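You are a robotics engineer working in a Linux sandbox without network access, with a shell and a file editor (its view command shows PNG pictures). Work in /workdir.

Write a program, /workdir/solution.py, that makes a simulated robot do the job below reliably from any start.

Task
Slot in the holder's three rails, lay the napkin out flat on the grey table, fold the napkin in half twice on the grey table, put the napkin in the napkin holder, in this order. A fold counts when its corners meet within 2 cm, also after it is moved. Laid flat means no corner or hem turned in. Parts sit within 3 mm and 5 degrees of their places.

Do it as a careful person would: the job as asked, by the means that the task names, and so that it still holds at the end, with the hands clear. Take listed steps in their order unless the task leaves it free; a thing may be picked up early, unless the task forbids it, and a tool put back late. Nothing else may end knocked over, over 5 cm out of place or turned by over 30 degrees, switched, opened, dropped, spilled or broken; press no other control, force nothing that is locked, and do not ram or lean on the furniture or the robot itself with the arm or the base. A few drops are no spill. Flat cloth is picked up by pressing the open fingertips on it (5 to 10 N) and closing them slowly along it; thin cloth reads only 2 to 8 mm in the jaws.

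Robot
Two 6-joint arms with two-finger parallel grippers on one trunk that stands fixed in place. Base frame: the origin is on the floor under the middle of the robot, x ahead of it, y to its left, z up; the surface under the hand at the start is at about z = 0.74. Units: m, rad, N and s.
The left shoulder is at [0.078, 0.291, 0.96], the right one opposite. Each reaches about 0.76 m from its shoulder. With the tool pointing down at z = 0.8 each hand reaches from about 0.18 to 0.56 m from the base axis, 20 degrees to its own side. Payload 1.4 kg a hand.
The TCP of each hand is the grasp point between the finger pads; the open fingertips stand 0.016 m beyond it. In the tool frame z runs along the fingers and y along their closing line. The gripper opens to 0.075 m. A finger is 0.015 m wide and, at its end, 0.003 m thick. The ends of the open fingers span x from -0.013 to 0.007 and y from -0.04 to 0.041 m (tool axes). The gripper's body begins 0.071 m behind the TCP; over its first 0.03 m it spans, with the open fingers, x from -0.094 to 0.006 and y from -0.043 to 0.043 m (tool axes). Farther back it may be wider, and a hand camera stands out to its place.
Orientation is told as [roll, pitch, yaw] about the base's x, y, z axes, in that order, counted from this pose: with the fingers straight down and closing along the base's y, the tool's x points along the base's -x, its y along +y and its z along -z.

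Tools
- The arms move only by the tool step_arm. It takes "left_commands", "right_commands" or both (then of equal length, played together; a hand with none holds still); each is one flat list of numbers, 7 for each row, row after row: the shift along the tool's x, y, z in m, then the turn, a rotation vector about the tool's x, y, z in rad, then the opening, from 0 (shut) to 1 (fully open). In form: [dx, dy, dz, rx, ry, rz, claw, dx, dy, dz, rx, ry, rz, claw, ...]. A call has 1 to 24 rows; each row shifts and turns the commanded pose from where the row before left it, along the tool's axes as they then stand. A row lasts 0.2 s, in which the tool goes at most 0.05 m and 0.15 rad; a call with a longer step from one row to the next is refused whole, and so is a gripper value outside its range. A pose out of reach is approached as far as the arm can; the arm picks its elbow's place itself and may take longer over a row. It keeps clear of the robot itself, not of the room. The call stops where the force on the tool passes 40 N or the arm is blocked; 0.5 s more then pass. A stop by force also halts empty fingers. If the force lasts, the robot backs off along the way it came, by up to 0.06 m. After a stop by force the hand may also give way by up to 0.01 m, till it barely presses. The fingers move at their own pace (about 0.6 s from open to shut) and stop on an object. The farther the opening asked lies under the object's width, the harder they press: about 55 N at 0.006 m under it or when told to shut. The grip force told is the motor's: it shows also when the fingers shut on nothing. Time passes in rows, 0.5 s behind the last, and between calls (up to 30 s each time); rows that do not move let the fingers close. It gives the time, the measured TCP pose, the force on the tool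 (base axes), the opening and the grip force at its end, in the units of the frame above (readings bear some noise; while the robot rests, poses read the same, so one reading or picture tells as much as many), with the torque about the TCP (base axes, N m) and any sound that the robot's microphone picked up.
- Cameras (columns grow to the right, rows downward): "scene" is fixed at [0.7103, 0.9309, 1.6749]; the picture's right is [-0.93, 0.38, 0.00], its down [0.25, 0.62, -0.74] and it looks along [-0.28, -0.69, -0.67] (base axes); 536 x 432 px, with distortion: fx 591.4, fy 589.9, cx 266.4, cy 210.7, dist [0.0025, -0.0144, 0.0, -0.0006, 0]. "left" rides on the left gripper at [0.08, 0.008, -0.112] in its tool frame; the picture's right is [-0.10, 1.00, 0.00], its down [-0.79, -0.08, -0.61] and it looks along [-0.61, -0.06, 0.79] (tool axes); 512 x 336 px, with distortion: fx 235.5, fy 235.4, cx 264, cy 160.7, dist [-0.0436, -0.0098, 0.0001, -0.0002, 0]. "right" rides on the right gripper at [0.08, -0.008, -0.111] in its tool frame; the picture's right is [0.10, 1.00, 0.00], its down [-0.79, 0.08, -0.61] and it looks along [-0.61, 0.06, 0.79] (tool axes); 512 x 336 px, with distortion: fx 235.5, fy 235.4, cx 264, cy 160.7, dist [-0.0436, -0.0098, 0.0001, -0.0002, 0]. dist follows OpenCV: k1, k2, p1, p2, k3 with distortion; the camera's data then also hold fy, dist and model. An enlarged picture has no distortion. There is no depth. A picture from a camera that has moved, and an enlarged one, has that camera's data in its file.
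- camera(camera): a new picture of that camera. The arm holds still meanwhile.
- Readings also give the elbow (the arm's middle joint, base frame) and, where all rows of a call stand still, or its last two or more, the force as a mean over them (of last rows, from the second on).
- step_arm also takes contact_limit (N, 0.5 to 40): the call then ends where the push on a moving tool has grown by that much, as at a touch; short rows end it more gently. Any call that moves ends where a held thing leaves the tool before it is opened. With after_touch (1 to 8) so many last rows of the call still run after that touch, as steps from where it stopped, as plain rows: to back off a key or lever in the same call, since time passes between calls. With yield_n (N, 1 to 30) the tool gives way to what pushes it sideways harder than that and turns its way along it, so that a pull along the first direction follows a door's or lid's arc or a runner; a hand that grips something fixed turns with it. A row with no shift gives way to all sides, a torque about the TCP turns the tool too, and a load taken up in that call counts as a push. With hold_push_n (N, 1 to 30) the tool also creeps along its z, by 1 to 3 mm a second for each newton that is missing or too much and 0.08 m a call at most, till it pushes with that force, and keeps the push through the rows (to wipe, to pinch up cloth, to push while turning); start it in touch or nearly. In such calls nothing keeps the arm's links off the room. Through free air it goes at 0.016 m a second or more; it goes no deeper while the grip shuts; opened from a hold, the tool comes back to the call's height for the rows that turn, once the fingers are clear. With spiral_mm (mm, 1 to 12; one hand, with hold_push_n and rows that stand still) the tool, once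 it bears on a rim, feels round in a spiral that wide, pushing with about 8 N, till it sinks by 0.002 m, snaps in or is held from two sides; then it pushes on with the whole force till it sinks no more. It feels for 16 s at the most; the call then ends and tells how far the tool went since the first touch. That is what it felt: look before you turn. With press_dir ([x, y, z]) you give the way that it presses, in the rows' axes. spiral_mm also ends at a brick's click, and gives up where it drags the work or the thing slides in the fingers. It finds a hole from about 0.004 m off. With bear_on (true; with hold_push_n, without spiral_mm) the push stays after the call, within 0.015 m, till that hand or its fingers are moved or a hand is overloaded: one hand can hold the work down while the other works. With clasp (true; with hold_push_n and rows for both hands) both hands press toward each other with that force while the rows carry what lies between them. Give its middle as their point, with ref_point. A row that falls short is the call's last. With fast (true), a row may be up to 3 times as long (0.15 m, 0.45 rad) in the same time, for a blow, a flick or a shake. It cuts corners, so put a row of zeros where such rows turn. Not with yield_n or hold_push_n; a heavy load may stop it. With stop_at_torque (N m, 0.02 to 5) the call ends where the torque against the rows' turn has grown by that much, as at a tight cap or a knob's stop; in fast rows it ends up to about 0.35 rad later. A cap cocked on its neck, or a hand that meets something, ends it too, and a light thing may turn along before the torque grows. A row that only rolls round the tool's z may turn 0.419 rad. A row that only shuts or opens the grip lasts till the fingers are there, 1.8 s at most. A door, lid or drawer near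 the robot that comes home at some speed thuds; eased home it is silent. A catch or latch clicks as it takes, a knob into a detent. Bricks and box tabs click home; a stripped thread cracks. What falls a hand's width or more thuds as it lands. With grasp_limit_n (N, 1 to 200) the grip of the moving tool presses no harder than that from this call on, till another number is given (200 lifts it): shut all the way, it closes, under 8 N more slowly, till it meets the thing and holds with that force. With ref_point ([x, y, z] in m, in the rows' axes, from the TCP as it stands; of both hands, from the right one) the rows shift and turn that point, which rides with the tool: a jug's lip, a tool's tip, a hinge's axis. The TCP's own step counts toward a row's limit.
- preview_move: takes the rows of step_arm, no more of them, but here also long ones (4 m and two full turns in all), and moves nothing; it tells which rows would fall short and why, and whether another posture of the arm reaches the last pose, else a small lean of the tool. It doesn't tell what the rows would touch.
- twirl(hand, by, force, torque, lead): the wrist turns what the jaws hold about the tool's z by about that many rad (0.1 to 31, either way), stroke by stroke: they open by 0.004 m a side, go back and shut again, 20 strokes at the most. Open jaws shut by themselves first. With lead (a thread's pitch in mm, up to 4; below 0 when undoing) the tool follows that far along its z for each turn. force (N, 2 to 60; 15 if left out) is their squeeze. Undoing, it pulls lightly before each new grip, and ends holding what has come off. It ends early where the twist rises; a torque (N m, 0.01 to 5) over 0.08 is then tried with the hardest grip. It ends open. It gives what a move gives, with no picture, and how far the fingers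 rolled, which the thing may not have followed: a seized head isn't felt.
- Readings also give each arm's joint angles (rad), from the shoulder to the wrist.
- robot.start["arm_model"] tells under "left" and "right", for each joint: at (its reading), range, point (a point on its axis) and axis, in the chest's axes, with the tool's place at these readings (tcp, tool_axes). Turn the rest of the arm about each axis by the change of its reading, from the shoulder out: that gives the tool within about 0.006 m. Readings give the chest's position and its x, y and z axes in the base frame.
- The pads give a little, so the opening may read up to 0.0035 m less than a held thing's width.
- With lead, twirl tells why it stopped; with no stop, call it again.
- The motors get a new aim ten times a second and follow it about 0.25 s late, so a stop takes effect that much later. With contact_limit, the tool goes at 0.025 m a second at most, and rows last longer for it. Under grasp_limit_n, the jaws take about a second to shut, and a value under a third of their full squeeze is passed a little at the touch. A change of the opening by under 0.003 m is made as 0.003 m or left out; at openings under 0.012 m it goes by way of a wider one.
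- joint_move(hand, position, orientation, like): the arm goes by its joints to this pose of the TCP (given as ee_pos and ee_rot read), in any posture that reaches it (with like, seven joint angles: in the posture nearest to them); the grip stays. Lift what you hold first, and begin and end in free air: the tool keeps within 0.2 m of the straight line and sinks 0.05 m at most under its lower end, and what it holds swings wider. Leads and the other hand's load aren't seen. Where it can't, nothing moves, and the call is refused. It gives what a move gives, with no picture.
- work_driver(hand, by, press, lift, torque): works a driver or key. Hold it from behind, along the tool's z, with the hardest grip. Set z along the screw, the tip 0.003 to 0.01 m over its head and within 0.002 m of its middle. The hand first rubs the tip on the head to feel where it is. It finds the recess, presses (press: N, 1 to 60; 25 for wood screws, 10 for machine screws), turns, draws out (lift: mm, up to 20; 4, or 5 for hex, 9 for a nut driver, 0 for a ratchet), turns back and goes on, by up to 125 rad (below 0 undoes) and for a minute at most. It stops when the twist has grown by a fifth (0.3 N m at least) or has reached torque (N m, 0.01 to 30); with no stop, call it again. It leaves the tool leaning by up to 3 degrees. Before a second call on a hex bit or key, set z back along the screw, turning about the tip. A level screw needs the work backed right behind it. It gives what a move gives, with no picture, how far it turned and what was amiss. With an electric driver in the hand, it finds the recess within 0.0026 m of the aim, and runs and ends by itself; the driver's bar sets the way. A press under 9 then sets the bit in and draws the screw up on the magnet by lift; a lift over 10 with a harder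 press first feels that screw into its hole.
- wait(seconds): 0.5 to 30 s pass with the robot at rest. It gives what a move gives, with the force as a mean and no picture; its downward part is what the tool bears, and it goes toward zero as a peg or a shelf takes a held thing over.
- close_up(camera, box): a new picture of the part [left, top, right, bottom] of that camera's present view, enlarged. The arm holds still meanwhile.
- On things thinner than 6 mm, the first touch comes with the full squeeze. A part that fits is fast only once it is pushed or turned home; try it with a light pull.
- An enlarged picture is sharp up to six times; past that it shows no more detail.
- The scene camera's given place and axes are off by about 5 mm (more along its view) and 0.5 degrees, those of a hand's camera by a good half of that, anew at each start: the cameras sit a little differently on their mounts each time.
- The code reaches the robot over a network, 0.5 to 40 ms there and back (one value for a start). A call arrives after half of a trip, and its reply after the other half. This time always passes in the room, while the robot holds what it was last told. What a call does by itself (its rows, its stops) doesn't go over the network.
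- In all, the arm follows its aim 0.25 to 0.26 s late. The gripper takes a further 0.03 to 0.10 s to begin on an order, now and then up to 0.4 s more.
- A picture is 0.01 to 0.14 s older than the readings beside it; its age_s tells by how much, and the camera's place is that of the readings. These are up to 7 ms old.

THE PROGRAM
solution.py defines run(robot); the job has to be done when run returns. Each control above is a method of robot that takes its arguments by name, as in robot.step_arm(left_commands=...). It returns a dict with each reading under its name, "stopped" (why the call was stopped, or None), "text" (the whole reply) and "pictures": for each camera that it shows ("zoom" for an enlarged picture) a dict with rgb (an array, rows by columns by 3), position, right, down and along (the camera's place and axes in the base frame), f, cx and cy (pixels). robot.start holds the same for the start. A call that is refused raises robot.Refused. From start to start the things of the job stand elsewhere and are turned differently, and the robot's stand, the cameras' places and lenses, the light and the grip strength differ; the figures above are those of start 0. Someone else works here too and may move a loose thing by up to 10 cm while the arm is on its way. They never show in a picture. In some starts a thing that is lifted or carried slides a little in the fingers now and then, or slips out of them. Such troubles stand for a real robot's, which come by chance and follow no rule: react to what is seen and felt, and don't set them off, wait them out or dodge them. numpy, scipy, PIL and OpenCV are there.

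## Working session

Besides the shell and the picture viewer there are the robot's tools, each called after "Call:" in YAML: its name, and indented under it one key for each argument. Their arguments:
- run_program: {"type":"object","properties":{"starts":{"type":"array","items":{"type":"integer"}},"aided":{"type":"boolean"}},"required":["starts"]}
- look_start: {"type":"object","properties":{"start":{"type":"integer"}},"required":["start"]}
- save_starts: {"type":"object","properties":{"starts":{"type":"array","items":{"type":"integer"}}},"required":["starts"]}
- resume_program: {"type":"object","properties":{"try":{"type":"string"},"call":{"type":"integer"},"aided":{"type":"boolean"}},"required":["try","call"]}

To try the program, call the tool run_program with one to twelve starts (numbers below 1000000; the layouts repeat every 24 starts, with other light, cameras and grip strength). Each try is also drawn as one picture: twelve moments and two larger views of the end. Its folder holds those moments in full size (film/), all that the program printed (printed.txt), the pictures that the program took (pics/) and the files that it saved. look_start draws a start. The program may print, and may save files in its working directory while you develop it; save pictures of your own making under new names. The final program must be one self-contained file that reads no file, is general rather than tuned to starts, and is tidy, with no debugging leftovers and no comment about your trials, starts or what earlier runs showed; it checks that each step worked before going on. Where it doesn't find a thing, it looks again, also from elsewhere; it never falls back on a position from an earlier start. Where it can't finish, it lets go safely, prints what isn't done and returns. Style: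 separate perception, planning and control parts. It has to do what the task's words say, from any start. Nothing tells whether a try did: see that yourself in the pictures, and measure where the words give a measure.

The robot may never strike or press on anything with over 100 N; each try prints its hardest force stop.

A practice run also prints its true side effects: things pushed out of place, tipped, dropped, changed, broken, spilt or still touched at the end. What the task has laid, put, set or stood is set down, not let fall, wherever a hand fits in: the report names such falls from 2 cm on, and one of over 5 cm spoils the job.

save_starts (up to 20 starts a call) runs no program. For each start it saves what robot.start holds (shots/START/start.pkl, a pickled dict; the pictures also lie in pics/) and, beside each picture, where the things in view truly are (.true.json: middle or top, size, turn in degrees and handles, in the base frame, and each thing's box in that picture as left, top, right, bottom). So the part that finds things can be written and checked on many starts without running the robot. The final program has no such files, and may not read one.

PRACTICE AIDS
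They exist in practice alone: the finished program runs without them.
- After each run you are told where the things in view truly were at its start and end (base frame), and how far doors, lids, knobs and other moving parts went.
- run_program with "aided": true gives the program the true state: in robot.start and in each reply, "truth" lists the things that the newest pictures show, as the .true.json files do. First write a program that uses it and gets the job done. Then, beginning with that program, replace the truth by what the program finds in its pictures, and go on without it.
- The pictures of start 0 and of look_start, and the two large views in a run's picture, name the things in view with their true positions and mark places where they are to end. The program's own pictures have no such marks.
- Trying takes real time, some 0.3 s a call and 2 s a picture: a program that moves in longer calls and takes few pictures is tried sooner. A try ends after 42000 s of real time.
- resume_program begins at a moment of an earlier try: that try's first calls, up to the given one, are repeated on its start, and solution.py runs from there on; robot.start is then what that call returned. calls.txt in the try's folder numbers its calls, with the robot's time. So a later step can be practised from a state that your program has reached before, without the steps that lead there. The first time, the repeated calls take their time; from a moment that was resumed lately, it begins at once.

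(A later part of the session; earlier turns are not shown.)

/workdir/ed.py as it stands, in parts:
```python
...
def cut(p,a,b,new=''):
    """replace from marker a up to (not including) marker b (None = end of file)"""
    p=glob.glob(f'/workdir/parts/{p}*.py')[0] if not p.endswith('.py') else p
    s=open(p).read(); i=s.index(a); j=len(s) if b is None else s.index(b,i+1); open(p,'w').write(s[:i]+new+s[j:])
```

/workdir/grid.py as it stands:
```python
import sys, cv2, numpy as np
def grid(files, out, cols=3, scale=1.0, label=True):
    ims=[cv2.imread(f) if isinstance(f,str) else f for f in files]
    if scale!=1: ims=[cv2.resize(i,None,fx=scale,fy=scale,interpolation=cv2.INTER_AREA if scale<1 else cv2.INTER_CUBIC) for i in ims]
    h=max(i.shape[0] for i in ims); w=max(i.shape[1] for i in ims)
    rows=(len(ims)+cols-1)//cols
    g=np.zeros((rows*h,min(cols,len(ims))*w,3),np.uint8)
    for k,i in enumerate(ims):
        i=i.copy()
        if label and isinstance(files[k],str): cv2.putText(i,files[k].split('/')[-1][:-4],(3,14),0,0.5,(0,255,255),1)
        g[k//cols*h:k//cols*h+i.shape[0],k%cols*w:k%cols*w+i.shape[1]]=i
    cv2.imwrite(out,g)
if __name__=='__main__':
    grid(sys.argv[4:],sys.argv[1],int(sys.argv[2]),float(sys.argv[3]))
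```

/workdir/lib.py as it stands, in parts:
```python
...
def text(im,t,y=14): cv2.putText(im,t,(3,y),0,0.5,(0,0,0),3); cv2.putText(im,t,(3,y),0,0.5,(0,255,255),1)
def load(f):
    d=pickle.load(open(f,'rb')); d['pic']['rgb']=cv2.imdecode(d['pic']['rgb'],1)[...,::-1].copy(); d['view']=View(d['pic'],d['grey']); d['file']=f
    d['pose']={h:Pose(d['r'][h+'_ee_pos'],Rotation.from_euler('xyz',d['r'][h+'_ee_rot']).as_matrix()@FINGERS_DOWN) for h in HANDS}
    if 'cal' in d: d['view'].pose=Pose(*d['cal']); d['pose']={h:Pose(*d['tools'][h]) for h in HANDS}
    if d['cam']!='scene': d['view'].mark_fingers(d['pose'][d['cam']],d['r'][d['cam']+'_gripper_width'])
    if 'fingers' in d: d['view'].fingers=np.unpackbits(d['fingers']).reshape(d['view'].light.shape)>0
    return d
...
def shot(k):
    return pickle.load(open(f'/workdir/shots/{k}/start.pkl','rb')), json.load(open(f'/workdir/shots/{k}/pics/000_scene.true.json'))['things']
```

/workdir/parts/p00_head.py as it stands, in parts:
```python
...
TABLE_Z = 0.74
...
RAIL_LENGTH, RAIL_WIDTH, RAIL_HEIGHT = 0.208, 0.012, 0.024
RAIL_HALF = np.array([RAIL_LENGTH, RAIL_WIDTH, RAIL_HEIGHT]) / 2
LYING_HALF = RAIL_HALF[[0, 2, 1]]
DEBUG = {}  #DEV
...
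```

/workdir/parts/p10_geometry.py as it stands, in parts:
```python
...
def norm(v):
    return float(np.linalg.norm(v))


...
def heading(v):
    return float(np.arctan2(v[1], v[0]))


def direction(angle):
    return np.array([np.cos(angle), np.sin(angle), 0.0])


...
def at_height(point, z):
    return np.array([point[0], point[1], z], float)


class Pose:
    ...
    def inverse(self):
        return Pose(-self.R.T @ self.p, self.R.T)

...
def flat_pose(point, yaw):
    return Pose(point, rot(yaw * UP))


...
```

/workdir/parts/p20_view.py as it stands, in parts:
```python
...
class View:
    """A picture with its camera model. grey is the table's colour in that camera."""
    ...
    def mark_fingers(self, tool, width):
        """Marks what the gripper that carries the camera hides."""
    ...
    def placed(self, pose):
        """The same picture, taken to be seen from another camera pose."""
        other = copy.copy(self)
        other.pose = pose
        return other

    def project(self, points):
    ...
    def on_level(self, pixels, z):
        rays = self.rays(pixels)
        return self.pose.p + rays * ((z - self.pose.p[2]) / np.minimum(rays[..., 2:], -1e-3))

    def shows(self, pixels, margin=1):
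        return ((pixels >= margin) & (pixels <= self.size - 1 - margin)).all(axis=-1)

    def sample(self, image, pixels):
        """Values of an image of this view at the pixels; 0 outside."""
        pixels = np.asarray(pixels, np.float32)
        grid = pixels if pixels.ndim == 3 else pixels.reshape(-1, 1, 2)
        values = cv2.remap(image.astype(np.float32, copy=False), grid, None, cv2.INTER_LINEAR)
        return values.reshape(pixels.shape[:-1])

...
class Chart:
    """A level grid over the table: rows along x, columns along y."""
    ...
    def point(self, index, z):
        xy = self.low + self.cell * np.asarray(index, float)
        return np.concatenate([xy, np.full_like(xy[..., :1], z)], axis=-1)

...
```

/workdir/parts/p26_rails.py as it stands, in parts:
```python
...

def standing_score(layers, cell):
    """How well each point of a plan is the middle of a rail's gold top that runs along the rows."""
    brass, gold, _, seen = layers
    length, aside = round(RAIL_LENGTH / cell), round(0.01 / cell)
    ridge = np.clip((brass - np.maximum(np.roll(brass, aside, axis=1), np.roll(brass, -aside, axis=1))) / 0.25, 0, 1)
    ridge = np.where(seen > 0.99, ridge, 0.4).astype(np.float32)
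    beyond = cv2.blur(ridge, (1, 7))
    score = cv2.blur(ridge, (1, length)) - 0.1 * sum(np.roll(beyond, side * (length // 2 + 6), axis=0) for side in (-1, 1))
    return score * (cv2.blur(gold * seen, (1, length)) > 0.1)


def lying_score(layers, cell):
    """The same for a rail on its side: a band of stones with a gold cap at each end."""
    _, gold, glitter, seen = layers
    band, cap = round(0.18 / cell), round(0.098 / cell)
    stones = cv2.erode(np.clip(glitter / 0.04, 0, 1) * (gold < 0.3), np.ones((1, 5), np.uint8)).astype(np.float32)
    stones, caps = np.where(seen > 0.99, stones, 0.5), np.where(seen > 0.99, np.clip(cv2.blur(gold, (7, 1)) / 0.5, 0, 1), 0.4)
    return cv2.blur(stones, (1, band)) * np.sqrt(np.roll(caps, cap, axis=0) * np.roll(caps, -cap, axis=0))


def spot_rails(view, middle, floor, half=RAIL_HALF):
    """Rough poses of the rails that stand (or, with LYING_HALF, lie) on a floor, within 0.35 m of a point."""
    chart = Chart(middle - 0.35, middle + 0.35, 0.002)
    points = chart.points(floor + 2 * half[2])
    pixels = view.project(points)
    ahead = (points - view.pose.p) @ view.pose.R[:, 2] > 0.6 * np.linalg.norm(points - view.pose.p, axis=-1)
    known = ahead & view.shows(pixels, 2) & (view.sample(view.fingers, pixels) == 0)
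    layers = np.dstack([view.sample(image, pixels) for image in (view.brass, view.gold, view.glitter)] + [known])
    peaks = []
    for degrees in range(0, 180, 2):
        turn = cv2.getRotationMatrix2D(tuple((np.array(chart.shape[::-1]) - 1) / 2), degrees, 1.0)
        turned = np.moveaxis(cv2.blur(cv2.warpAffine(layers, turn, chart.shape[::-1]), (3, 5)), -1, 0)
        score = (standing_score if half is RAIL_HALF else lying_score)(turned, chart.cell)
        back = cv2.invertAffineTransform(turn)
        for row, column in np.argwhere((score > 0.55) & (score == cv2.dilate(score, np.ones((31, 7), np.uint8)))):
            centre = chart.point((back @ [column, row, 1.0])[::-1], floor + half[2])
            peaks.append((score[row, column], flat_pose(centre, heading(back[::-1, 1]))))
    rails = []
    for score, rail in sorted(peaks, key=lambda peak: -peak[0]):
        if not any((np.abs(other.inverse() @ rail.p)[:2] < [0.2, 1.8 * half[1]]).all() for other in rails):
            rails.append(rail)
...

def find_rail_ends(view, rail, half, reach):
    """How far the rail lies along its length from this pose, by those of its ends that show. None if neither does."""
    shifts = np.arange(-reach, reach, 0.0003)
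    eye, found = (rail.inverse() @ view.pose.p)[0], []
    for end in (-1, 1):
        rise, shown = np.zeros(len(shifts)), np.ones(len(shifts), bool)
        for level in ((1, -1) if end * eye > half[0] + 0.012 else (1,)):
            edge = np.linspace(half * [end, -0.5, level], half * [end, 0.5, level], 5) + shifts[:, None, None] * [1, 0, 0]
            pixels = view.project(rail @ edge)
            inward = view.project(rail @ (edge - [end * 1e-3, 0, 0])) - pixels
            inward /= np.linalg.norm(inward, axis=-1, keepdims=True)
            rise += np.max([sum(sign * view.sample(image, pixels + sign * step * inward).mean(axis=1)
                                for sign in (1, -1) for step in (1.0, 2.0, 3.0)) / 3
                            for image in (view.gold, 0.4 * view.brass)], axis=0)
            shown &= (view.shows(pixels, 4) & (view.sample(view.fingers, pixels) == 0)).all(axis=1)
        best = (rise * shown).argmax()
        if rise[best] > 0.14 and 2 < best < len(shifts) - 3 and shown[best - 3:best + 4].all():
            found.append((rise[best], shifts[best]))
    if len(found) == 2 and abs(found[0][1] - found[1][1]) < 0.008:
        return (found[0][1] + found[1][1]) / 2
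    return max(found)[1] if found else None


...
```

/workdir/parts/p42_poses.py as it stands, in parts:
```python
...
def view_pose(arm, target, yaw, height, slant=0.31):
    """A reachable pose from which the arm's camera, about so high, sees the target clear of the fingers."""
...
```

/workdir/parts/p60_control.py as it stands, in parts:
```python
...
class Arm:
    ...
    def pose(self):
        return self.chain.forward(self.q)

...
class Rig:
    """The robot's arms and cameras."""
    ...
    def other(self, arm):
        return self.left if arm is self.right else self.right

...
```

```bash
cd /workdir && cat parts/p60* parts/p70* exp.py
```

```text
# =============================================================================
# Control: the arms
# =============================================================================

class Halt(Exception):
    """A step that cannot be finished."""


class Arm:
    """One arm's readings and commands.

    goal is where the tool is meant to be. The pose that the robot is told, aim, leads it by
    what the joints' friction takes, and by what a wanted push on the work takes."""

    BEHIND = np.array([-10, -27, -13, -16, -15, -18]) * 1e-3
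    AHEAD = np.array([10, 20, 15, 13, 15, 18]) * 1e-3
    PLAY = np.array([3.2, 1.1, 0.0, 1.6, 2.5, 3.7]) * 1e-3
    STIFFNESS = np.array([80.0, 80.0, 80.0, 10.0, 10.0, 10.0])

    def __init__(self, name, start):
        self.name, self.side = name, 1 if name == "left" else -1
        chest = Pose(start["chest position"], np.array(start["chest axes"]).T)
        self.told = self.chain = Chain(start["arm_model"][name], chest)
        tool = Pose(start[name + "_ee_pos"], Rotation.from_euler("xyz", start[name + "_ee_rot"]).as_matrix() @ FINGERS_DOWN)
        self.told_mount = self.mount = tool.inverse() @ View(start["pictures"][name]).pose
        self.opening, self.lead = JAW_TRAVEL, np.zeros(6)
        self.read(start)
        self.restart()

    def read(self, reply):
        self.motors = np.array(reply[self.name + "_joint angles"])[Chain.MOVING]
        self.width = reply[self.name + "_gripper_width"]
        self.squeeze = reply[self.name + "_gripper_force"]

    def read_camera(self, camera):
        """Takes the joint angles from the pose that is told with a picture."""
        tool, slopes = self.told.jacobian(self.motors)
        error = tool.error_to(camera @ self.told_mount.inverse())
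        self.motors = self.motors + np.linalg.lstsq(slopes, error, rcond=1e-3)[0]

    def calibrate(self, offsets, mount):
        self.chain = self.told.offset_by(offsets)
        self.mount = self.told_mount.turned(mount[3:]).shifted(mount[:3])
        self.goal = self.chain.forward(self.goal_q)

    @property
    def q(self):
        return self.motors - self.PLAY * np.clip(self.lead / self.AHEAD, -1, 1)

    @property
    def pose(self):
        return self.chain.forward(self.q)

    def restart(self):
        """Takes the command to lie where the arm is."""
        self.aim_q, self.lead, self.push = self.motors, np.zeros(6), np.zeros(3)
        self.stay()

    def stay(self):
        """Makes the place that the arm has got to its goal."""
        self.goal_q, self.goal = self.q, self.pose

    def advance(self, q, push):
        """Moves the goal on to these joint angles, and gives the aim that brings the arm there."""
        self.lead = np.clip(self.lead + 5 * (q - self.goal_q), self.BEHIND, self.AHEAD)
        (self.goal, slopes), self.goal_q, self.push = self.chain.jacobian(q), q, push
        return q + self.lead + slopes[:3].T @ push / self.STIFFNESS

    def trim(self):
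        """The aim that takes out what is left of the error in free air."""
        error = self.goal_q - self.q
        lag = np.clip(self.aim_q - self.q, 1.6 * self.BEHIND, 1.6 * self.AHEAD)
        self.aim_q = self.q + lag
        lead = np.where(error > 0, np.maximum(lag, 0.8 * self.AHEAD), np.minimum(lag, 0.8 * self.BEHIND))
        self.lead = np.where(np.abs(error) > 0.0015, lead, lag - error)
        return self.goal_q + self.lead

    @property
    def tip(self):
        return self.pose @ FINGERTIP

    @property
    def miss(self):
        return self.goal @ FINGERTIP - self.tip


class Way:
    """A waypoint: the tool's pose, the jaws' opening and the force to push with. None keeps the pose or opening."""

    def __init__(self, pose=None, opening=None, push=(0.0, 0.0, 0.0), swing=False):
        self.pose, self.opening, self.push, self.swing = pose, opening, np.array(push, float), swing


class Rig:
    """The robot's arms and cameras."""

    def __init__(self, robot):
        self.robot = robot
        self.arms = {name: Arm(name, robot.start) for name in HANDS}
        self.left, self.right = self.arms["left"], self.arms["right"]
        self.grey = {name: View(picture).grey for name, picture in robot.start["pictures"].items()}
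        self.reply = robot.start

    def other(self, arm):
        return self.left if arm is self.right else self.right

    def read(self, reply):
        self.reply = reply
        for arm in self.arms.values():
            arm.read(reply)

    def look(self, camera, box=None):
        if box is None:
            reply = self.robot.camera(camera=camera)
        else:
            reply = self.robot.close_up(camera=camera, box=[int(v) for v in box])
        picture = reply["pictures"][camera if box is None else "zoom"]
        view = View(picture, self.grey[camera])
        if camera in self.arms:
            arm = self.arms[camera]
            arm.read_camera(view.pose)
            view.pose = arm.pose @ arm.mount
            view.mark_fingers(arm.pose, arm.width)
        for arm in self.arms.values():
            if arm.name != camera:
                view.mark_balls(arm.chain.body(arm.q))
        record(self, camera, picture, reply, view)  #DEV
        return view

    def move(self, *legs, speed=0.035, settle=0.0, free=True, **options):
        """Runs legs, each a dict from arm to Way, the arms in step. speed is in metres a row.

        With settle, it corrects the end till it is that near. A move in free air that falls short
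        is tried once more. Tells whether it ran to its end."""
        tracks = {arm: [] for arm in self.arms.values() if any(arm in leg for leg in legs)}
        for number, leg in enumerate(legs):
            count = max(self.rows_for(arm, way, speed) for arm, way in leg.items())
            parts = np.arange(1, count + 1) / count
            if number == len(legs) - 1 and count > 1:
                parts = np.r_[parts[:-1], 1 - 0.3 / count, 1.0]
            for arm, track in tracks.items():
                track += self.track(arm, leg.get(arm, Way(push=arm.push)), parts)
        ends = {arm: Way(arm.goal, arm.opening) for arm in tracks}
        done = self.play(tracks, **options)
        if free and not done and not self.reply["stopped"]:
            done = self.move(ends, speed=speed, free=False)
        if done and settle:
            self.settle(list(tracks), settle)
        return done

    def go(self, arm, pose=None, opening=None, push=(0.0, 0.0, 0.0), swing=False, **options):
        return self.move({arm: Way(pose, opening, push, swing)}, **options)

    def shake(self, arms, shifts):
        """Jerks the arms through these shifts from where they are, one a row."""
        tracks = {}
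        for arm in arms:
            home = arm.goal
            tracks[arm] = [row for shift in shifts for row in self.track(arm, Way(home.shifted(shift)), [1.0])]
        return self.play(tracks, fast=True)

    def settle(self, arms, within, tries=3):
        for _ in range(tries):
            off = [arm for arm in arms if norm(arm.miss) > within or arm.goal.gap(arm.pose)[1] > 8 * within]
            if not off:
                return
            self.play({arm: [(arm.trim(), arm.opening)] for arm in off})

    @staticmethod
    def rows_for(arm, way, speed):
        q = arm.goal_q if way.pose is None else arm.chain.solve(way.pose, None if way.swing else arm.goal_q)[0]
        shift, turn = arm.goal.gap(arm.chain.forward(q))
        turn = max(turn, np.abs(q - arm.goal_q).max() * (1.0 if way.swing else 0.5))
        jaws = 0.0 if way.opening is None else abs(way.opening - arm.opening)
        return int(np.ceil(max(shift / speed, turn / min(0.13, 6 * speed), norm(way.push - arm.push) / 4,
                               jaws / speed if speed < 0.01 else 0.0, 0.5)))

    @staticmethod
    def track(arm, way, parts):
        """The aims and openings of one leg: straight, or by the joints if it is a swing."""
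        begin, begin_q, push, opening = arm.goal, arm.goal_q, arm.push, arm.opening
        end = begin if way.pose is None else way.pose
        end_q = arm.chain.solve(end)[0] if way.swing else None
        arm.opening = opening if way.opening is None else float(np.clip(way.opening, 0, JAW_TRAVEL))
        rows = []
        for part in parts:
            if way.swing:
                q = begin_q + part * (end_q - begin_q)
            else:
                q = arm.chain.solve(begin.toward(end, part), arm.goal_q)[0]
                if part == 1 and norm(arm.chain.forward(q) @ FINGERTIP - end @ FINGERTIP) > .004: log('UNREACHED', arm.name, end.p, arm.chain.forward(q).gap(end))  #DEV
            rows.append((arm.advance(q, push + part * (way.push - push)), opening + part * (arm.opening - opening)))
        return rows

    def play(self, tracks, **options):
        """Sends tracks of (aim, opening) as rows that keep to the robot's limits."""
        rows = {arm: [] for arm in tracks}
        last = {arm: arm.aim_q for arm in tracks}
        for aims in zip(*tracks.values()):
            gaps = [arm.told.forward(last[arm]).gap(arm.told.forward(q)) for arm, (q, _) in zip(tracks, aims)]
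            count = int(np.ceil(max(max(shift / 0.047, turn / 0.143, 0.5) for shift, turn in gaps) / (3 if options.get("fast") else 1)))
            for arm, (q, opening) in zip(tracks, aims):
                for before, after in zip(np.linspace(last[arm], q, count + 1), np.linspace(last[arm], q, count + 1)[1:]):
                    step = arm.told.forward(before).inverse() @ arm.told.forward(after)
                    rows[arm].append((after, [*step.p, *rotvec(step.R), opening / JAW_TRAVEL]))
                last[arm] = q
        for first in range(0, len(next(iter(rows.values()))), 24):
            chunks = {arm: rows[arm][first:first + 24] for arm in rows}
            self.read(self.robot.step_arm(**{arm.name + "_commands": [float(v) for _, row in chunk for v in row]
                                             for arm, chunk in chunks.items()}, **options))
            for arm, chunk in chunks.items():
                arm.aim_q = chunk[-1][0]
            trace(self, chunks)  #DEV
            if self.reply["stopped"]:
                for arm in chunks:
                    arm.restart()
                return False
            short = [arm for arm in chunks if arm.name + " hand out of reach" in self.reply["text"]]
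            if short:
                for arm in chunks:
                    self.resync(arm)
                return False
        return True

    def resync(self, arm):
        """Sets the robot's command to where the arm is, after rows that fell short."""
        arm.restart()
        try:
            self.read(self.robot.joint_move(hand=arm.name, position=self.reply[arm.name + "_ee_pos"],
                                            orientation=self.reply[arm.name + "_ee_rot"],
                                            like=self.reply[arm.name + "_joint angles"]))
            log('  RESYNC', arm.name, ((arm.aim_q - arm.motors) * 1000).round(), self.reply['time_s'], self.reply['text'][:200] if self.reply['stopped'] else '')  #DEV
        except self.robot.Refused:
            log('  RESYNC refused')  #DEV
            arm.stay()


# =============================================================================
# The job: looking round
# =============================================================================

class Bench:
    """The robot at the table: gets about, looks, and keeps track of the holder."""

    TRAVEL_Z = TABLE_Z + 0.11

    def __init__(self, robot):
        self.rig = Rig(robot)
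        self.arms = list(self.rig.arms.values())
        self.calibration = None
        self.slotted = []

    @property
    def holder(self):
        return self.calibration.holder

    @property
    def keep_out(self):
        """The part of the table's plan beyond the holder, where other pink things stand."""
        return TABLE_CHART.points(TABLE_Z)[..., 1] > self.holder.p[1] + BASE_HALF

    def travel(self, goals, opening=None, settle=0.0):
        """Takes the arms to these poses, rising clear of the table first and keeping clear of each other."""
        rise = {arm: Way(arm.goal.shifted((self.TRAVEL_Z - arm.tip[2]) * UP)) for arm in goals
                if arm.tip[2] < self.TRAVEL_Z - 0.03}
        joints = {arm: arm.chain.solve(rise[arm].pose, arm.goal_q)[0] if arm in rise else arm.goal_q for arm in self.arms}
        singly = [{arm: pose} for arm, pose in goals.items()]
        aside = {arm: rest_pose(arm) for arm in self.arms if arm in goals or arm.tip[2] > self.TRAVEL_Z - 0.03 and arm.opening > 0}
        routes = [[goals], singly, singly[::-1]] + [[{arm: pose}, goals] for arm, pose in aside.items()] + [[aside, goals]]
        best = (-np.inf, None)
        for route in routes:
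            gap = route_clearance(joints, [{arm: arm.chain.solve(pose)[0] for arm, pose in stage.items()} for stage in route])
            best = (gap, route) if gap > best[0] + 0.003 else best
            if gap > 0.025:
                break
        if best[0] < .025 or best[1] is not routes[0]: log(f'  ROUTE gap {best[0]:.3f}', [[a.name for a in s] for s in best[1]])  #DEV
        swings = [{arm: Way(pose, opening if arm in goals else None, swing=True) for arm, pose in stage.items()} for stage in best[1]]
        return self.rig.move(*([rise] if rise else []), *swings, speed=0.04, settle=settle)

    def rest(self, arms):
        away = {arm: rest_pose(arm) for arm in arms if norm(rest_pose(arm).p - arm.pose.p) > 0.03}
        if away:
            self.travel(away)

    def sight_holder(self, arm, view, anew=False):
        """Measures the holder in a hand's picture; anew, it may have been moved. Gives its pose in that picture, or None."""
        guess, score = spot_holder(view, self.holder)
        if score < 0.1:
            return None
        seen, agree, spread = fit_holder(view, guess, np.r_[[0.02] * 3, [0.08] * 3],
                                         rails=[guess @ place for place in self.slotted], pearls=PEARLS if anew else ())
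        log(f'  holder {arm.name} score {score:.2f} agree {agree}', len(DEBUG.get('pearls', ())))  #DEV
        if agree < (50 if anew else 90):
            return None
        if anew:
            self.calibration.forget_holder(seen)
        self.calibration.add_holder(arm, view, seen, spread)
        return seen

    def look_at_holder(self, arm):
        """Finds the holder again. Gives a picture of the whole of it, and its pose in that picture."""
        for turn in (0.0, 0.0, -0.6, 0.5, -1.1):
            pose = view_pose(arm, self.holder.p - 0.02 * direction(turn), turn, 0.34, 0.5)
            if pose is not None:
                self.travel({arm: pose}, JAW_TRAVEL)
                view, before = self.rig.look(arm.name), self.holder
                seen = self.sight_holder(arm, view, anew=True)
                if seen is not None and norm(self.holder.p - before.p) < 0.025:
                    return view, seen
        raise Halt("the holder was lost from sight")

    def find_holder(self):
        """Finds the holder, and learns from pictures of it where the hands truly are."""
        DEV['tag'] = 'cal'  #DEV
        self.rest(self.arms)
        holder, score = max((spot_holder(self.rig.look(camera)) for camera in ("scene",) + HANDS), key=lambda s: s[1])
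        if score < 0.15:
            raise Halt("the holder was not found")
        self.calibration = Calibration(self.arms, holder)
        for arm in (self.rig.right, self.rig.left):
            views = []
            for turn, height in ((0.0, 0.36), (1.3, 0.34), (0.7, 0.25), (-0.7, 0.25), (-1.4, 0.34)):
                pose = view_pose(arm, self.holder.p, heading(outward(arm, self.holder.p)) + turn * arm.side, height)
                if pose is not None:
                    self.travel({arm: pose})
                    views.append(self.rig.look(arm.name))
                    self.sight_holder(arm, views[-1])
            self.calibration.add_fingertips(arm, views)
            if arm is self.rig.right:
                self.rest([arm])
        log('CAL', (self.calibration.state * 1000).round(0))  #DEV

    def survey(self, near):
        """Looks at the napkin from both sides, and again where part of it was not seen."""
        rig, sights, napkin = self.rig, [], None
        goals = {arm: view_pose(arm, near + [0.0, 0.1 * arm.side, 0.0], -arm.side * np.pi / 2, 0.36, 0.5)
                 for arm in self.arms}
        for _ in range(5):
            goals = {arm: pose for arm, pose in goals.items() if pose is not None}
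            if not goals:
                break
            self.travel(goals, JAW_TRAVEL)
            sights += [Sight(rig.look(arm.name)) for arm in goals]
            napkin = Napkin(sights, self.keep_out)
            if not napkin.found or len(napkin.unseen) < 40:
                break
            gap = napkin.unseen[np.linalg.norm(napkin.unseen - napkin.unseen.mean(axis=0), axis=1).argmin()]
            arm = rig.left if gap[1] > 0.05 else rig.right
            self.rest([rig.other(arm)])
            goals = {arm: view_pose(arm, gap, heading(outward(arm, gap)), 0.35)}
        return napkin
def run(robot):
    DEV['limit']=1100; DEV['truth']=robot.start.get('truth')
    b=Bench(Counted(robot)); rig=b.rig; b.find_holder(); f=RailFitter(b); a=rig.left
    checkpoint(b,'cal'); k=start_number()
    if k%3==0:
        f.inspect(); rail,half=f.find_loose()
        if f.pick(rail,RAIL_GRIP,RAIL_HALF):
            if k%2: rig.go(a,a.goal.shifted([0.08,0,0]))
            rig.go(a,a.goal.turned([0,0.7,0],a.tip).shifted(-0.025*UP)); rig.go(a,opening=0.05); rig.go(a,a.goal.shifted(.05*UP))
    try: f.fit_all(); log('RAIL done')
    except Halt as e: log('RAIL halt',e)
    b.rest(b.arms); checkpoint(b,'rails')
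```

```bash
cd /workdir && cat t10.py t11.py lib.py rt.py ed.py build.py
```

```text
from lib import *
# collect pictures with a lying rail in view (truth)
out=[]
for f in sorted(glob.glob('runs/02[234]_*/rec/*.pkl')):
    d=pickle.load(open(f,'rb'))
    if d['cam']!='left' or d['tag'] not in ('inspect','rails','aim','end','held'): continue
    T=[x for x in d['truth'] or [] if 'rail' in x['name'] and x['tilt']>60]
    key=(f[5:16],d['tag'],tuple(np.round(d['cal'][0]/.03).astype(int)),len(T))
    if key in [o[0] for o in out]: continue
    out.append((key,f,[(x['centre'],x['yaw']) for x in T]))
pickle.dump(out,open('lying.pkl','wb')); print(len(out),sum(len(o[2])>0 for o in out))
from lib import *
ims=[]
for key,f,T in pickle.load(open('lying.pkl','rb')):
    for c,yaw in T:
        v=load(f)['view']; r=flat_pose(np.array(c)+[0,0,.006],np.radians(yaw)); P=r@Chart((-.03,-.13),(.03,.13),.001).points(0)[...,[1,0,2]]; px=v.project(P)
        ok=v.shows(px)&(v.sample(v.fingers,px)==0)
        if ok[30,26:-26].mean()<.6 or ((P[30,130]-v.pose.p)@v.pose.R[:,2])<0: continue
        rgb=np.dstack([v.sample(v.rgb[...,k],px) for k in (2,1,0)]); g=lambda a,s:np.dstack([np.clip(v.sample(a,px)*s,0,255)]*3)
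        im=(np.vstack([rgb,g(v.gold,400),g(v.glitter,3000)])*np.tile(ok,(3,1))[...,None]).astype(np.uint8); text(im,f[5:8]+f[14:16]+' '+f[-7:-4]); ims.append(im)
grid(ims,'view/a.png',6); print(len(ims))
import glob,pickle,json,sys,time,os
src=''.join(open(f).read() for f in sorted(glob.glob('/workdir/parts/p[0-9]*.py')))
exec(compile(src,'all_parts','exec'))
from grid import grid
np.set_printoptions(precision=4, suppress=True, linewidth=170)
def big(v,s=1): return cv2.resize(v.rgb[...,::-1].copy(),None,fx=s,fy=s,interpolation=cv2.INTER_CUBIC)
def dots(im,P,col,s=1,r=1):
    for p in np.reshape(P,(-1,2)): cv2.circle(im,tuple((((p+.5)*s-.5)*16).astype(int)),int(r*16),col,-1,cv2.LINE_AA,4)
def text(im,t,y=14): cv2.putText(im,t,(3,y),0,0.5,(0,0,0),3); cv2.putText(im,t,(3,y),0,0.5,(0,255,255),1)
def load(f):
    d=pickle.load(open(f,'rb')); d['pic']['rgb']=cv2.imdecode(d['pic']['rgb'],1)[...,::-1].copy(); d['view']=View(d['pic'],d['grey']); d['file']=f
    d['pose']={h:Pose(d['r'][h+'_ee_pos'],Rotation.from_euler('xyz',d['r'][h+'_ee_rot']).as_matrix()@FINGERS_DOWN) for h in HANDS}
    if 'cal' in d: d['view'].pose=Pose(*d['cal']); d['pose']={h:Pose(*d['tools'][h]) for h in HANDS}
    if d['cam']!='scene': d['view'].mark_fingers(d['pose'][d['cam']],d['r'][d['cam']+'_gripper_width'])
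    if 'fingers' in d: d['view'].fingers=np.unpackbits(d['fingers']).reshape(d['view'].light.shape)>0
    return d
def recs(run): return [load(f) for f in sorted(glob.glob(f'/workdir/runs/{run}/rec/*.pkl'))]
def shot(k):
    return pickle.load(open(f'/workdir/shots/{k}/start.pkl','rb')), json.load(open(f'/workdir/shots/{k}/pics/000_scene.true.json'))['things']
import sys,glob,re
for d in sorted(glob.glob('runs/'+sys.argv[1])):
    print('==',d[5:]); last=''
    for l in open(d+'/log.txt'):
        if 'truth: rail' in l: last=re.sub(r'\s+',' ',l.split('truth: rail')[1].split('believed')[0])
        elif l.startswith('  STATE'): print(' ',re.sub(r'\s+',' ',l.strip()[6:]),' TRUE',last)
        elif l.startswith('INSPECT'): print(l.strip().replace(', ',','))
        elif any(k in l for k in ('TEXT','LOST','not seen','none','UNREACHED','RESYNC','Traceback','RAIL ','LYING','SET DOWN','ROUTE')): print('  ',l.strip()[:170])
import glob
def sub(p,a,b,n=1):
    p=glob.glob(f'/workdir/parts/{p}*.py')[0] if not p.endswith('.py') else p
    s=open(p).read(); assert s.count(a)>=1,(p,a); assert n==0 or s.count(a)==n,(p,a,s.count(a)); open(p,'w').write(s.replace(a,b))
def cut(p,a,b,new=''):
    """replace from marker a up to (not including) marker b (None = end of file)"""
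    p=glob.glob(f'/workdir/parts/{p}*.py')[0] if not p.endswith('.py') else p
    s=open(p).read(); i=s.index(a); j=len(s) if b is None else s.index(b,i+1); open(p,'w').write(s[:i]+new+s[j:])
import sys,glob,re
src=''.join(open(f).read() for f in sorted(glob.glob('/workdir/parts/p[0-9]*.py')))
if len(sys.argv)>1 and sys.argv[1]!='final':
    for a in sys.argv[1:]: src+='\n'+open(a).read()
else:
    src=''.join(l for l in src.splitlines(True) if not l.rstrip().endswith('#DEV'))
open('/workdir/solution.py','w').write(src); compile(src,'solution.py','exec'); print(len(src.splitlines()),'lines')
```

```bash
cd /workdir && cat > e1.py <<'EOF'
from ed import *
cut('p26','def standing_score','def find_rail_ends','''def standing_score(layers, cell):
    """How well each point of a plan is the middle of a rail's gold top that runs along the rows."""
    brass, gold, seen = (cv2.blur(layer, (3, 1)) for layer in layers)
    length, aside = round(RAIL_LENGTH / cell), round(0.01 / cell)
    ridge = np.clip((brass - np.maximum(np.roll(brass, aside, axis=1), np.roll(brass, -aside, axis=1))) / 0.25, 0, 1)
    ridge = np.where(seen > 0.99, ridge, 0.4).astype(np.float32)
    beyond = cv2.blur(ridge, (1, 7))
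    score = cv2.blur(ridge, (1, length)) - 0.1 * sum(np.roll(beyond, side * (length // 2 + 6), axis=0) for side in (-1, 1))
    return score * (cv2.blur(gold * seen, (1, length)) > 0.1)


def lying_score(layers, cell):
    """The same for a rail on its side: a white band with a gold margin on each side and a gold cap at each end."""
    _, gold, seen = layers
    length, cap, aside = round(0.18 / cell), round(0.098 / cell), round(0.0105 / cell)
    band, seen = cv2.blur(gold, (aside + 2, 1)), cv2.blur(seen, (2 * aside + 1, 1)) > 0.99
    margins = [np.roll(cv2.dilate(gold, np.ones((1, 3), np.uint8)), side * aside, axis=1) - band for side in (-1, 1)]
    stones = np.where(seen, np.clip(np.minimum(*margins) / 0.06, 0, 1), 0.4).astype(np.float32)
    caps = np.where(seen, np.clip(band / 0.4, 0, 1), 0.3)
    return 0.7 * cv2.blur(stones, (1, length)) + 0.15 * (np.roll(caps, cap, axis=0) + np.roll(caps, -cap, axis=0))


def spot_rails(view, middle, floor, half, reach=0.35):
    """Scores and rough poses of the rails that stand (or, with LYING_HALF, lie) on a floor near a point, best first."""
    chart = Chart(middle - reach, middle + reach, 0.002)
    points = chart.points(floor + 2 * half[2])
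    pixels = view.project(points)
    ahead = (points - view.pose.p) @ view.pose.R[:, 2] > 0.6 * np.linalg.norm(points - view.pose.p, axis=-1)
    known = ahead & view.shows(pixels, 2) & (view.sample(view.fingers, pixels) == 0)
    layers = np.dstack([view.sample(view.brass, pixels), view.sample(view.gold, pixels), known])
    peaks = []
    for degrees in np.arange(0, 180, 1.5):
        turn = cv2.getRotationMatrix2D(tuple((np.array(chart.shape[::-1]) - 1) / 2), degrees, 1.0)
        turned = cv2.split(cv2.blur(cv2.warpAffine(layers, turn, chart.shape[::-1]), (1, 5)))
        score = (standing_score if half is RAIL_HALF else lying_score)(turned, chart.cell)
        back = cv2.invertAffineTransform(turn)
        for row, column in np.argwhere((score > DEBUG.get('thr', 0.55)) & (score == cv2.dilate(score, np.ones((31, 7), np.uint8)))):
            centre = chart.point((back @ [column, row, 1.0])[::-1], floor + half[2])
            peaks.append((score[row, column], flat_pose(centre, heading(back[::-1, 1]))))
    rails = []
    for score, rail in sorted(peaks, key=lambda peak: -peak[0]):
        if not any((np.abs(other.inverse() @ rail.p)[:2] < [0.2, 1.8 * half[1]]).all() for _, other in rails):
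            rails.append((score, rail))
    return rails


''')
EOF
python e1.py && cat > t12.py <<'EOF'
from lib import *
DEBUG['thr']=.4
hit=[];fp=[];miss=[]
t0=time.time()
for key,f,T in pickle.load(open('lying.pkl','rb')):
    if not T and hash(f)%3: continue
    d=load(f); v=d['view']; mid=v.on_level(np.array([256.,120]),TABLE_Z)
    found=spot_rails(v,mid,TABLE_Z,LYING_HALF)
    S=[(np.array(x['centre']),x['yaw']) for x in d['truth'] or [] if 'rail' in x['name'] and x['tilt']<60]
    used=set()
    for c,yaw in T:
        r=flat_pose(np.array(c),np.radians(yaw)); P=r@np.linspace([-.1,0,.006],[.1,0,.006],21); px=v.project(P)
        vis=(v.shows(px)&(v.sample(v.fingers,px)==0)&((P-v.pose.p)@v.pose.R[:,2]>0)).mean()
        m=[(i,s,(r.inverse()@p.p*1000).round()) for i,(s,p) in enumerate(found) if (np.abs(r.inverse()@p.p)[:2]<[.12,.03]).all()]
        used|={i for i,_,_ in m}
        if vis>.6: print(f[5:16],f[-7:-4],d['tag'],f'vis {vis:.1f}',[(round(float(s),2),e[:2].astype(int).tolist()) for _,s,e in m])
    for i,(s,p) in enumerate(found):
        if i in used: continue
        near=any((np.abs(flat_pose(c,np.radians(y)).inverse()@p.p)[:2]<[.12,.035]).all() for c,y in S)
        fp.append((round(float(s),2),near,f[5:16]+f[-8:-4]))
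print(time.time()-t0)
print('fp standing',sorted([a[0] for a in fp if a[1]])[::-1][:20]); print('fp other',sorted([(a[0],a[2]) for a in fp if not a[1]])[::-1][:14])
EOF
timeout 550 python t12.py
```

```text
022_start24 054 rails vis 1.0 [(0.77, [-3, -3])]
022_start24 055 end vis 0.7 []
022_start30 068 end vis 0.9 [(0.64, [1, 6])]
022_start45 066 end vis 1.0 [(0.59, [90, -10]), (0.42, [-59, -24])]
023_start27 040 rails vis 1.0 [(0.75, [5, 6])]
023_start45 047 end vis 1.0 [(0.45, [29, -19])]
024_start49 018 inspect vis 1.0 [(0.82, [-6, 10])]
024_start51 017 inspect vis 1.0 [(0.98, [3, 1])]
024_start51 018 rails vis 0.9 [(0.76, [11, 5])]
024_start51 019 aim vis 0.8 [(0.8, [9, 10]), (0.48, [-49, -18])]
024_start54 018 rails vis 1.0 [(0.49, [-4, 2]), (0.42, [-19, 27])]
024_start54 025 aim vis 0.7 []
024_start54 035 rails vis 0.6 [(0.46, [-4, 4]), (0.44, [-5, 27])]
024_start54 042 rails vis 1.0 [(0.46, [-2, 3]), (0.42, [-2, 27])]
024_start54 043 rails vis 0.8 [(0.62, [-7, 1]), (0.5, [-63, 24])]
024_start54 045 rails vis 1.0 [(0.55, [12, 0])]
024_start54 046 rails vis 1.0 []
024_start55 034 inspect vis 0.9 [(0.83, [3, 3])]
024_start55 035 rails vis 1.0 [(0.86, [-3, -5])]
024_start55 036 aim vis 0.8 [(0.8, [2, 3]), (0.53, [84, 23]), (0.49, [83, -22])]
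024_start55 037 aim vis 0.8 [(0.83, [5, 2]), (0.48, [7, 24])]
024_start58 018 rails vis 0.9 [(0.53, [-3, -4]), (0.5, [-15, 29])]
024_start58 026 rails vis 0.8 [(0.65, [5, -9])]
024_start58 028 rails vis 1.0 []
024_start58 045 rails vis 1.0 [(0.57, [-10, -6])]
024_start69 021 rails vis 1.0 [(0.77, [-4, 1])]
024_start69 022 aim vis 0.8 [(0.8, [-14, -6]), (0.5, [95, 15]), (0.46, [-88, 19])]
024_start69 027 rails vis 1.0 [(0.79, [-3, 1])]
126.9356095790863
fp standing [0.78, 0.76, 0.75, 0.73, 0.73, 0.73, 0.72, 0.7, 0.69, 0.68, 0.68, 0.67, 0.65, 0.65, 0.65, 0.65, 0.64, 0.63, 0.63, 0.63]
fp other [(0.66, '022_start24/050'), (0.59, '022_start24/050'), (0.57, '024_start63/045'), (0.55, '022_start24/051'), (0.54, '022_start24/051'), (0.53, '023_start34/026'), (0.52, '024_start55/028'), (0.52, '024_start54/046'), (0.52, '024_start54/037'), (0.52, '022_start45/066'), (0.52, '022_start30/068'), (0.51, '024_start69/022'), (0.51, '024_start54/025'), (0.51, '022_start24/051')]
```

```bash
cd /workdir && cat > t13.py <<'EOF'
from lib import *
ims=[]
want=['024_start54/rec/018','024_start54/rec/042','024_start54/rec/025','024_start54/rec/046','024_start58/rec/018','024_start58/rec/028','023_start45/rec/047','024_start55/rec/035']
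for key,f,T in pickle.load(open('lying.pkl','rb')):
    if not any(w in f for w in want): continue
    for c,yaw in T:
        v=load(f)['view']; r=flat_pose(np.array(c)+[0,0,.006],np.radians(yaw)); P=r@Chart((-.03,-.13),(.03,.13),.0006).points(0)[...,[1,0,2]]; px=v.project(P)
        rgb=np.dstack([v.sample(v.rgb[...,k],px) for k in (2,1,0)]); g=lambda a,s:np.dstack([np.clip(v.sample(a,px)*s,0,255)]*3)
        im=(np.vstack([rgb,g(v.gold,600),g(v.light+.5,250)])).astype(np.uint8); text(im,f[5:8]+f[14:16]+' '+f[-7:-4]+' '+str(((r.inverse()@v.pose.p)*100).round())); ims.append(im)
        G=v.sample(v.gold,px)[:,80:-80].mean(axis=1)[::4]; print(f[14:16],f[-7:-4],(G*100).round().astype(int).tolist())
grid(ims,'view/a.png',4); print(len(ims))
EOF
python t13.py
```

```text
45 047 [6, 5, 4, 4, 4, 3, 3, 3, 8, 18, 32, 29, 14, 8, 6, 5, 5, 5, 6, 7, 6, 3, 1, 1, 1, 1]
54 018 [0, 0, 0, 0, 0, 0, 2, 7, 10, 8, 5, 3, 3, 3, 3, 3, 4, 6, 6, 4, 1, 1, 1, 2, 2, 2]
54 025 [1, 1, 0, 0, 1, 1, 1, 0, 1, 2, 3, 3, 2, 2, 2, 2, 2, 3, 6, 14, 22, 11, 4, 3, 2, 1]
54 042 [0, 0, 0, 0, 0, 0, 2, 6, 9, 7, 5, 4, 4, 4, 3, 3, 4, 6, 6, 4, 2, 1, 1, 2, 2, 2]
54 046 [0, 0, 0, 0, 0, 0, 0, 1, 2, 2, 2, 1, 1, 1, 1, 1, 2, 3, 6, 6, 5, 2, 1, 1, 1, 1]
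55 035 [12, 12, 12, 12, 12, 12, 13, 13, 11, 8, 6, 4, 4, 4, 4, 4, 5, 9, 17, 30, 41, 41, 37, 30, 22, 15]
58 018 [7, 11, 18, 17, 11, 6, 3, 2, 2, 2, 2, 2, 3, 5, 6, 6, 4, 2, 2, 2, 3, 3, 3, 3, 3, 4]
58 028 [0, 0, 0, 1, 2, 3, 4, 4, 3, 3, 3, 3, 5, 9, 14, 18, 15, 9, 4, 2, 1, 2, 2, 2, 2, 2]
8
```

View /workdir/view/a.png

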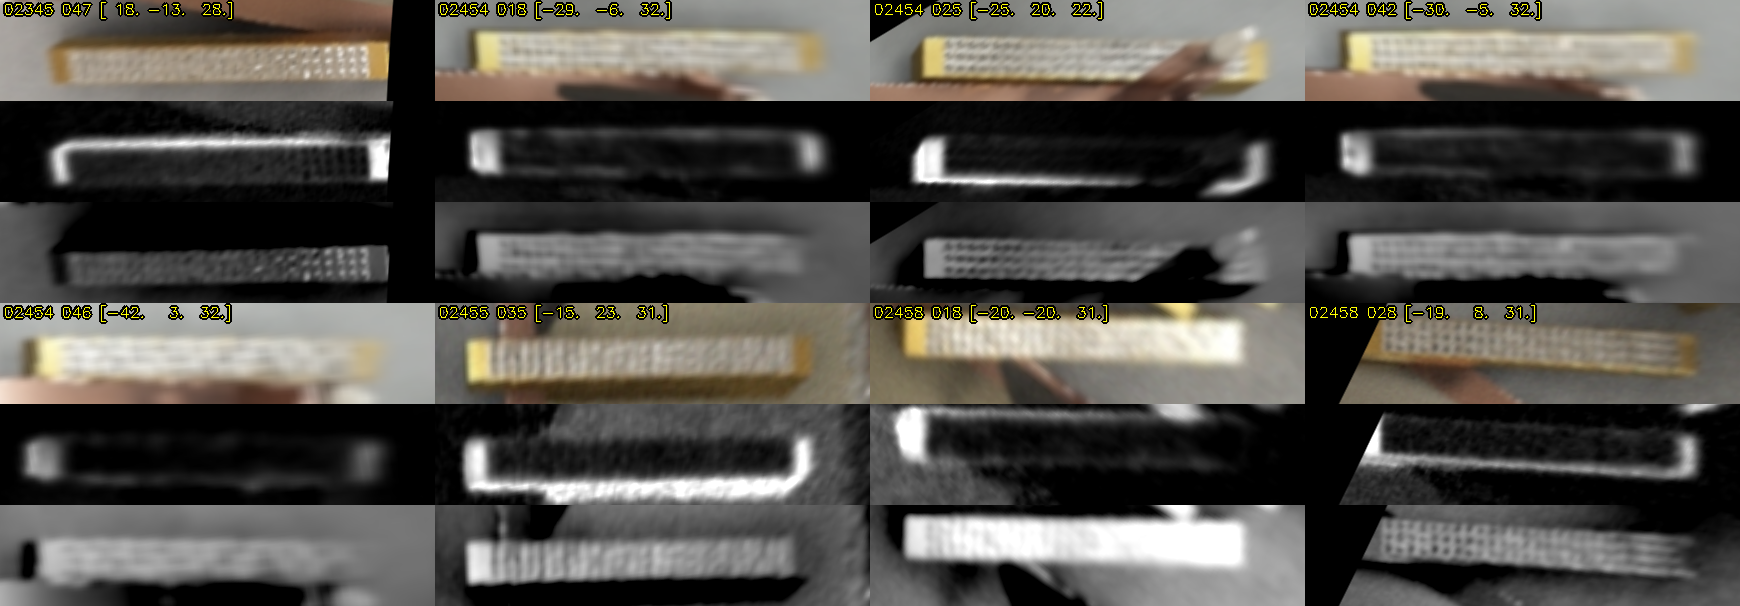

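```bash
cd /workdir && cat > e1.py <<'EOF'
from ed import *
cut('p26','def lying_score','def spot_rails','''def lying_score(layers, cell):
    """The same for a rail on its side: a bright band of stones with a gold cap at each end."""
    brass, gold, seen = layers
    length, cap, aside = round(0.18 / cell), round(0.098 / cell), round(0.017 / cell)
    light, gold, seen = cv2.blur(brass - gold, (3, 1)), cv2.blur(gold, (aside - 1, 1)), cv2.blur(seen, (2 * aside + 1, 1)) > 0.99
    ridge = cv2.erode(light, np.ones((1, 5), np.uint8)) - np.maximum(np.roll(light, aside, axis=1), np.roll(light, -aside, axis=1))
    stones = np.where(seen, np.clip(ridge / 0.05, 0, 1) * (gold < 0.2), 0.4).astype(np.float32)
    caps = np.where(seen, np.clip(gold / 0.4, 0, 1), 0.3)
    return 0.5 * cv2.blur(stones, (1, length)) + 0.25 * (np.roll(caps, cap, axis=0) + np.roll(caps, -cap, axis=0))


''')
EOF
python e1.py && timeout 550 python t12.py
```

```text
022_start24 054 rails vis 1.0 [(0.76, [-5, -2]), (0.41, [2, 21])]
022_start24 055 end vis 0.7 [(0.59, [7, 29]), (0.4, [115, 4])]
022_start30 068 end vis 0.9 [(0.86, [1, 2]), (0.42, [43, 24])]
022_start45 066 end vis 1.0 [(0.84, [-3, 18]), (0.41, [-47, -27])]
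023_start27 040 rails vis 1.0 [(0.88, [7, 3]), (0.5, [10, 25])]
023_start45 047 end vis 1.0 [(0.88, [-5, 9]), (0.41, [-99, -16])]
024_start49 018 inspect vis 1.0 [(0.94, [-6, 4])]
024_start51 017 inspect vis 1.0 [(0.98, [3, 3]), (0.54, [9, 27]), (0.43, [11, -19])]
024_start51 018 rails vis 0.9 [(0.62, [15, 5]), (0.46, [-120, -19])]
024_start51 019 aim vis 0.8 [(0.76, [11, 4])]
024_start54 018 rails vis 1.0 [(0.65, [-4, 0]), (0.44, [0, 23]), (0.43, [-119, 26])]
024_start54 025 aim vis 0.7 [(0.68, [2, 1]), (0.4, [60, -22])]
024_start54 035 rails vis 0.6 [(0.49, [-3, 4]), (0.47, [-7, 28]), (0.42, [-80, -19])]
024_start54 042 rails vis 1.0 [(0.58, [-2, -1]), (0.48, [-4, 21])]
024_start54 043 rails vis 0.8 [(0.61, [-5, -3])]
024_start54 045 rails vis 1.0 [(0.73, [12, -4])]
024_start54 046 rails vis 1.0 [(0.73, [-9, 1])]
024_start55 034 inspect vis 0.9 [(0.78, [5, 2])]
024_start55 035 rails vis 1.0 [(0.88, [-3, -1]), (0.5, [-114, -25]), (0.48, [4, -24])]
024_start55 036 aim vis 0.8 [(0.76, [4, 2])]
024_start55 037 aim vis 0.8 [(0.62, [5, 4]), (0.44, [7, -21])]
024_start58 018 rails vis 0.9 [(0.68, [-3, -10]), (0.54, [-16, 24]), (0.42, [26, 18])]
024_start58 026 rails vis 0.8 [(0.72, [5, -7]), (0.41, [67, 19]), (0.41, [30, 17])]
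024_start58 028 rails vis 1.0 [(0.72, [7, -4]), (0.43, [16, -26])]
024_start58 045 rails vis 1.0 [(0.82, [-10, -6])]
024_start69 021 rails vis 1.0 [(0.86, [-3, 4])]
024_start69 022 aim vis 0.8 [(0.74, [-14, -5]), (0.56, [-114, 18]), (0.52, [100, 18])]
024_start69 027 rails vis 1.0 [(0.86, [-4, 4]), (0.45, [-46, -20])]
141.27926063537598
fp standing [0.79, 0.75, 0.74, 0.7, 0.66, 0.66, 0.66, 0.65, 0.64, 0.63, 0.63, 0.63, 0.62, 0.62, 0.62, 0.62, 0.62, 0.61, 0.6, 0.6]
fp other [(0.66, '024_start58/029'), (0.65, '024_start54/036'), (0.65, '022_start45/066'), (0.63, '024_start65/021'), (0.63, '024_start65/014'), (0.63, '022_start30/051'), (0.61, '023_start30/037'), (0.61, '022_start24/050'), (0.61, '022_start24/050'), (0.61, '022_start24/050'), (0.6, '024_start54/029'), (0.6, '023_start27/042'), (0.6, '023_start24/048'), (0.6, '022_start30/068')]
```

```bash
cd /workdir && cat > t14.py <<'EOF'
from lib import *
class R: pass
r=R(); r.start=shot(0)[0]; rig=Rig(r); a=rig.left
v=View(r.start['pictures']['left'])
for aim,h,sl in ((.02,.34,.5),(.045,.34,.65),(.03,.34,.65),(.04,.36,.55),(.05,.36,.4),(.03,.3,.75),(.02,.36,.65)):
  out=[]
  for H in ((.54,.305),(.44,.155),(.54,.155),(.49,.105)):
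    H=at_height(H,TABLE_Z); p=view_pose(a,H-aim*direction(0),0.,h,sl)
    if p is None: out.append(None); continue
    w=v.placed(p@a.mount); w.mark_fingers(p,.075)
    front=w.project(H+[[-.127,y,0] for y in (-.127,.127)]); far=w.project(H+[[.115,y,.052] for y in (-.115,0,.115)])
    d=ndimage.distance_transform_edt(~w.fingers); pts=w.project(H+np.array([[.115,y,.052] for y in np.linspace(-.115,.115,20)]+[[x,y,.03] for x in np.linspace(-.115,.115,20) for y in (-.115,.115)]+[[-.127,y,0] for y in np.linspace(-.1,.1,20)]))
    out.append((front[:,1].round().tolist(),far[:,1].round().tolist(),int(w.sample(d,pts).min()),((w.pose.p-H)*100).round().astype(int).tolist()))
  print(aim,h,sl); [print('   ',o) for o in out[:2]]
print(np.nonzero(w.fingers.any(axis=1))[0].min())
EOF
python t14.py
```

```text
0.02 0.34 0.5
    ([5.0, -18.0], [164.0, 159.0, 154.0], 0, [-19, 0, 34])
    ([5.0, -18.0], [164.0, 159.0, 154.0], 0, [-19, 0, 34])
0.045 0.34 0.65
    ([32.0, 12.0], [163.0, 158.0, 154.0], 0, [-27, 0, 34])
    ([28.0, 7.0], [170.0, 165.0, 161.0], 0, [-23, 0, 34])
0.03 0.34 0.65
    ([21.0, 0.0], [158.0, 154.0, 149.0], 0, [-25, 0, 34])
    ([18.0, -3.0], [162.0, 158.0, 153.0], 0, [-23, 0, 34])
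0.04 0.36 0.55
    ([27.0, 8.0], [164.0, 159.0, 155.0], 0, [-24, 0, 36])
    ([26.0, 7.0], [165.0, 161.0, 156.0], 0, [-23, 0, 36])
0.05 0.36 0.4
    ([30.0, 10.0], [177.0, 172.0, 168.0], 0, [-19, 0, 36])
    ([30.0, 10.0], [177.0, 172.0, 168.0], 0, [-19, 0, 36])
0.03 0.3 0.75
    ([18.0, -5.0], [161.0, 156.0, 151.0], 0, [-26, 0, 30])
    ([13.0, -11.0], [166.0, 161.0, 157.0], 0, [-23, 0, 30])
0.02 0.36 0.65
    ([17.0, -3.0], [152.0, 147.0, 143.0], 0, [-25, 0, 36])
    ([14.0, -7.0], [155.0, 151.0, 146.0], 0, [-23, 0, 36])
122
```

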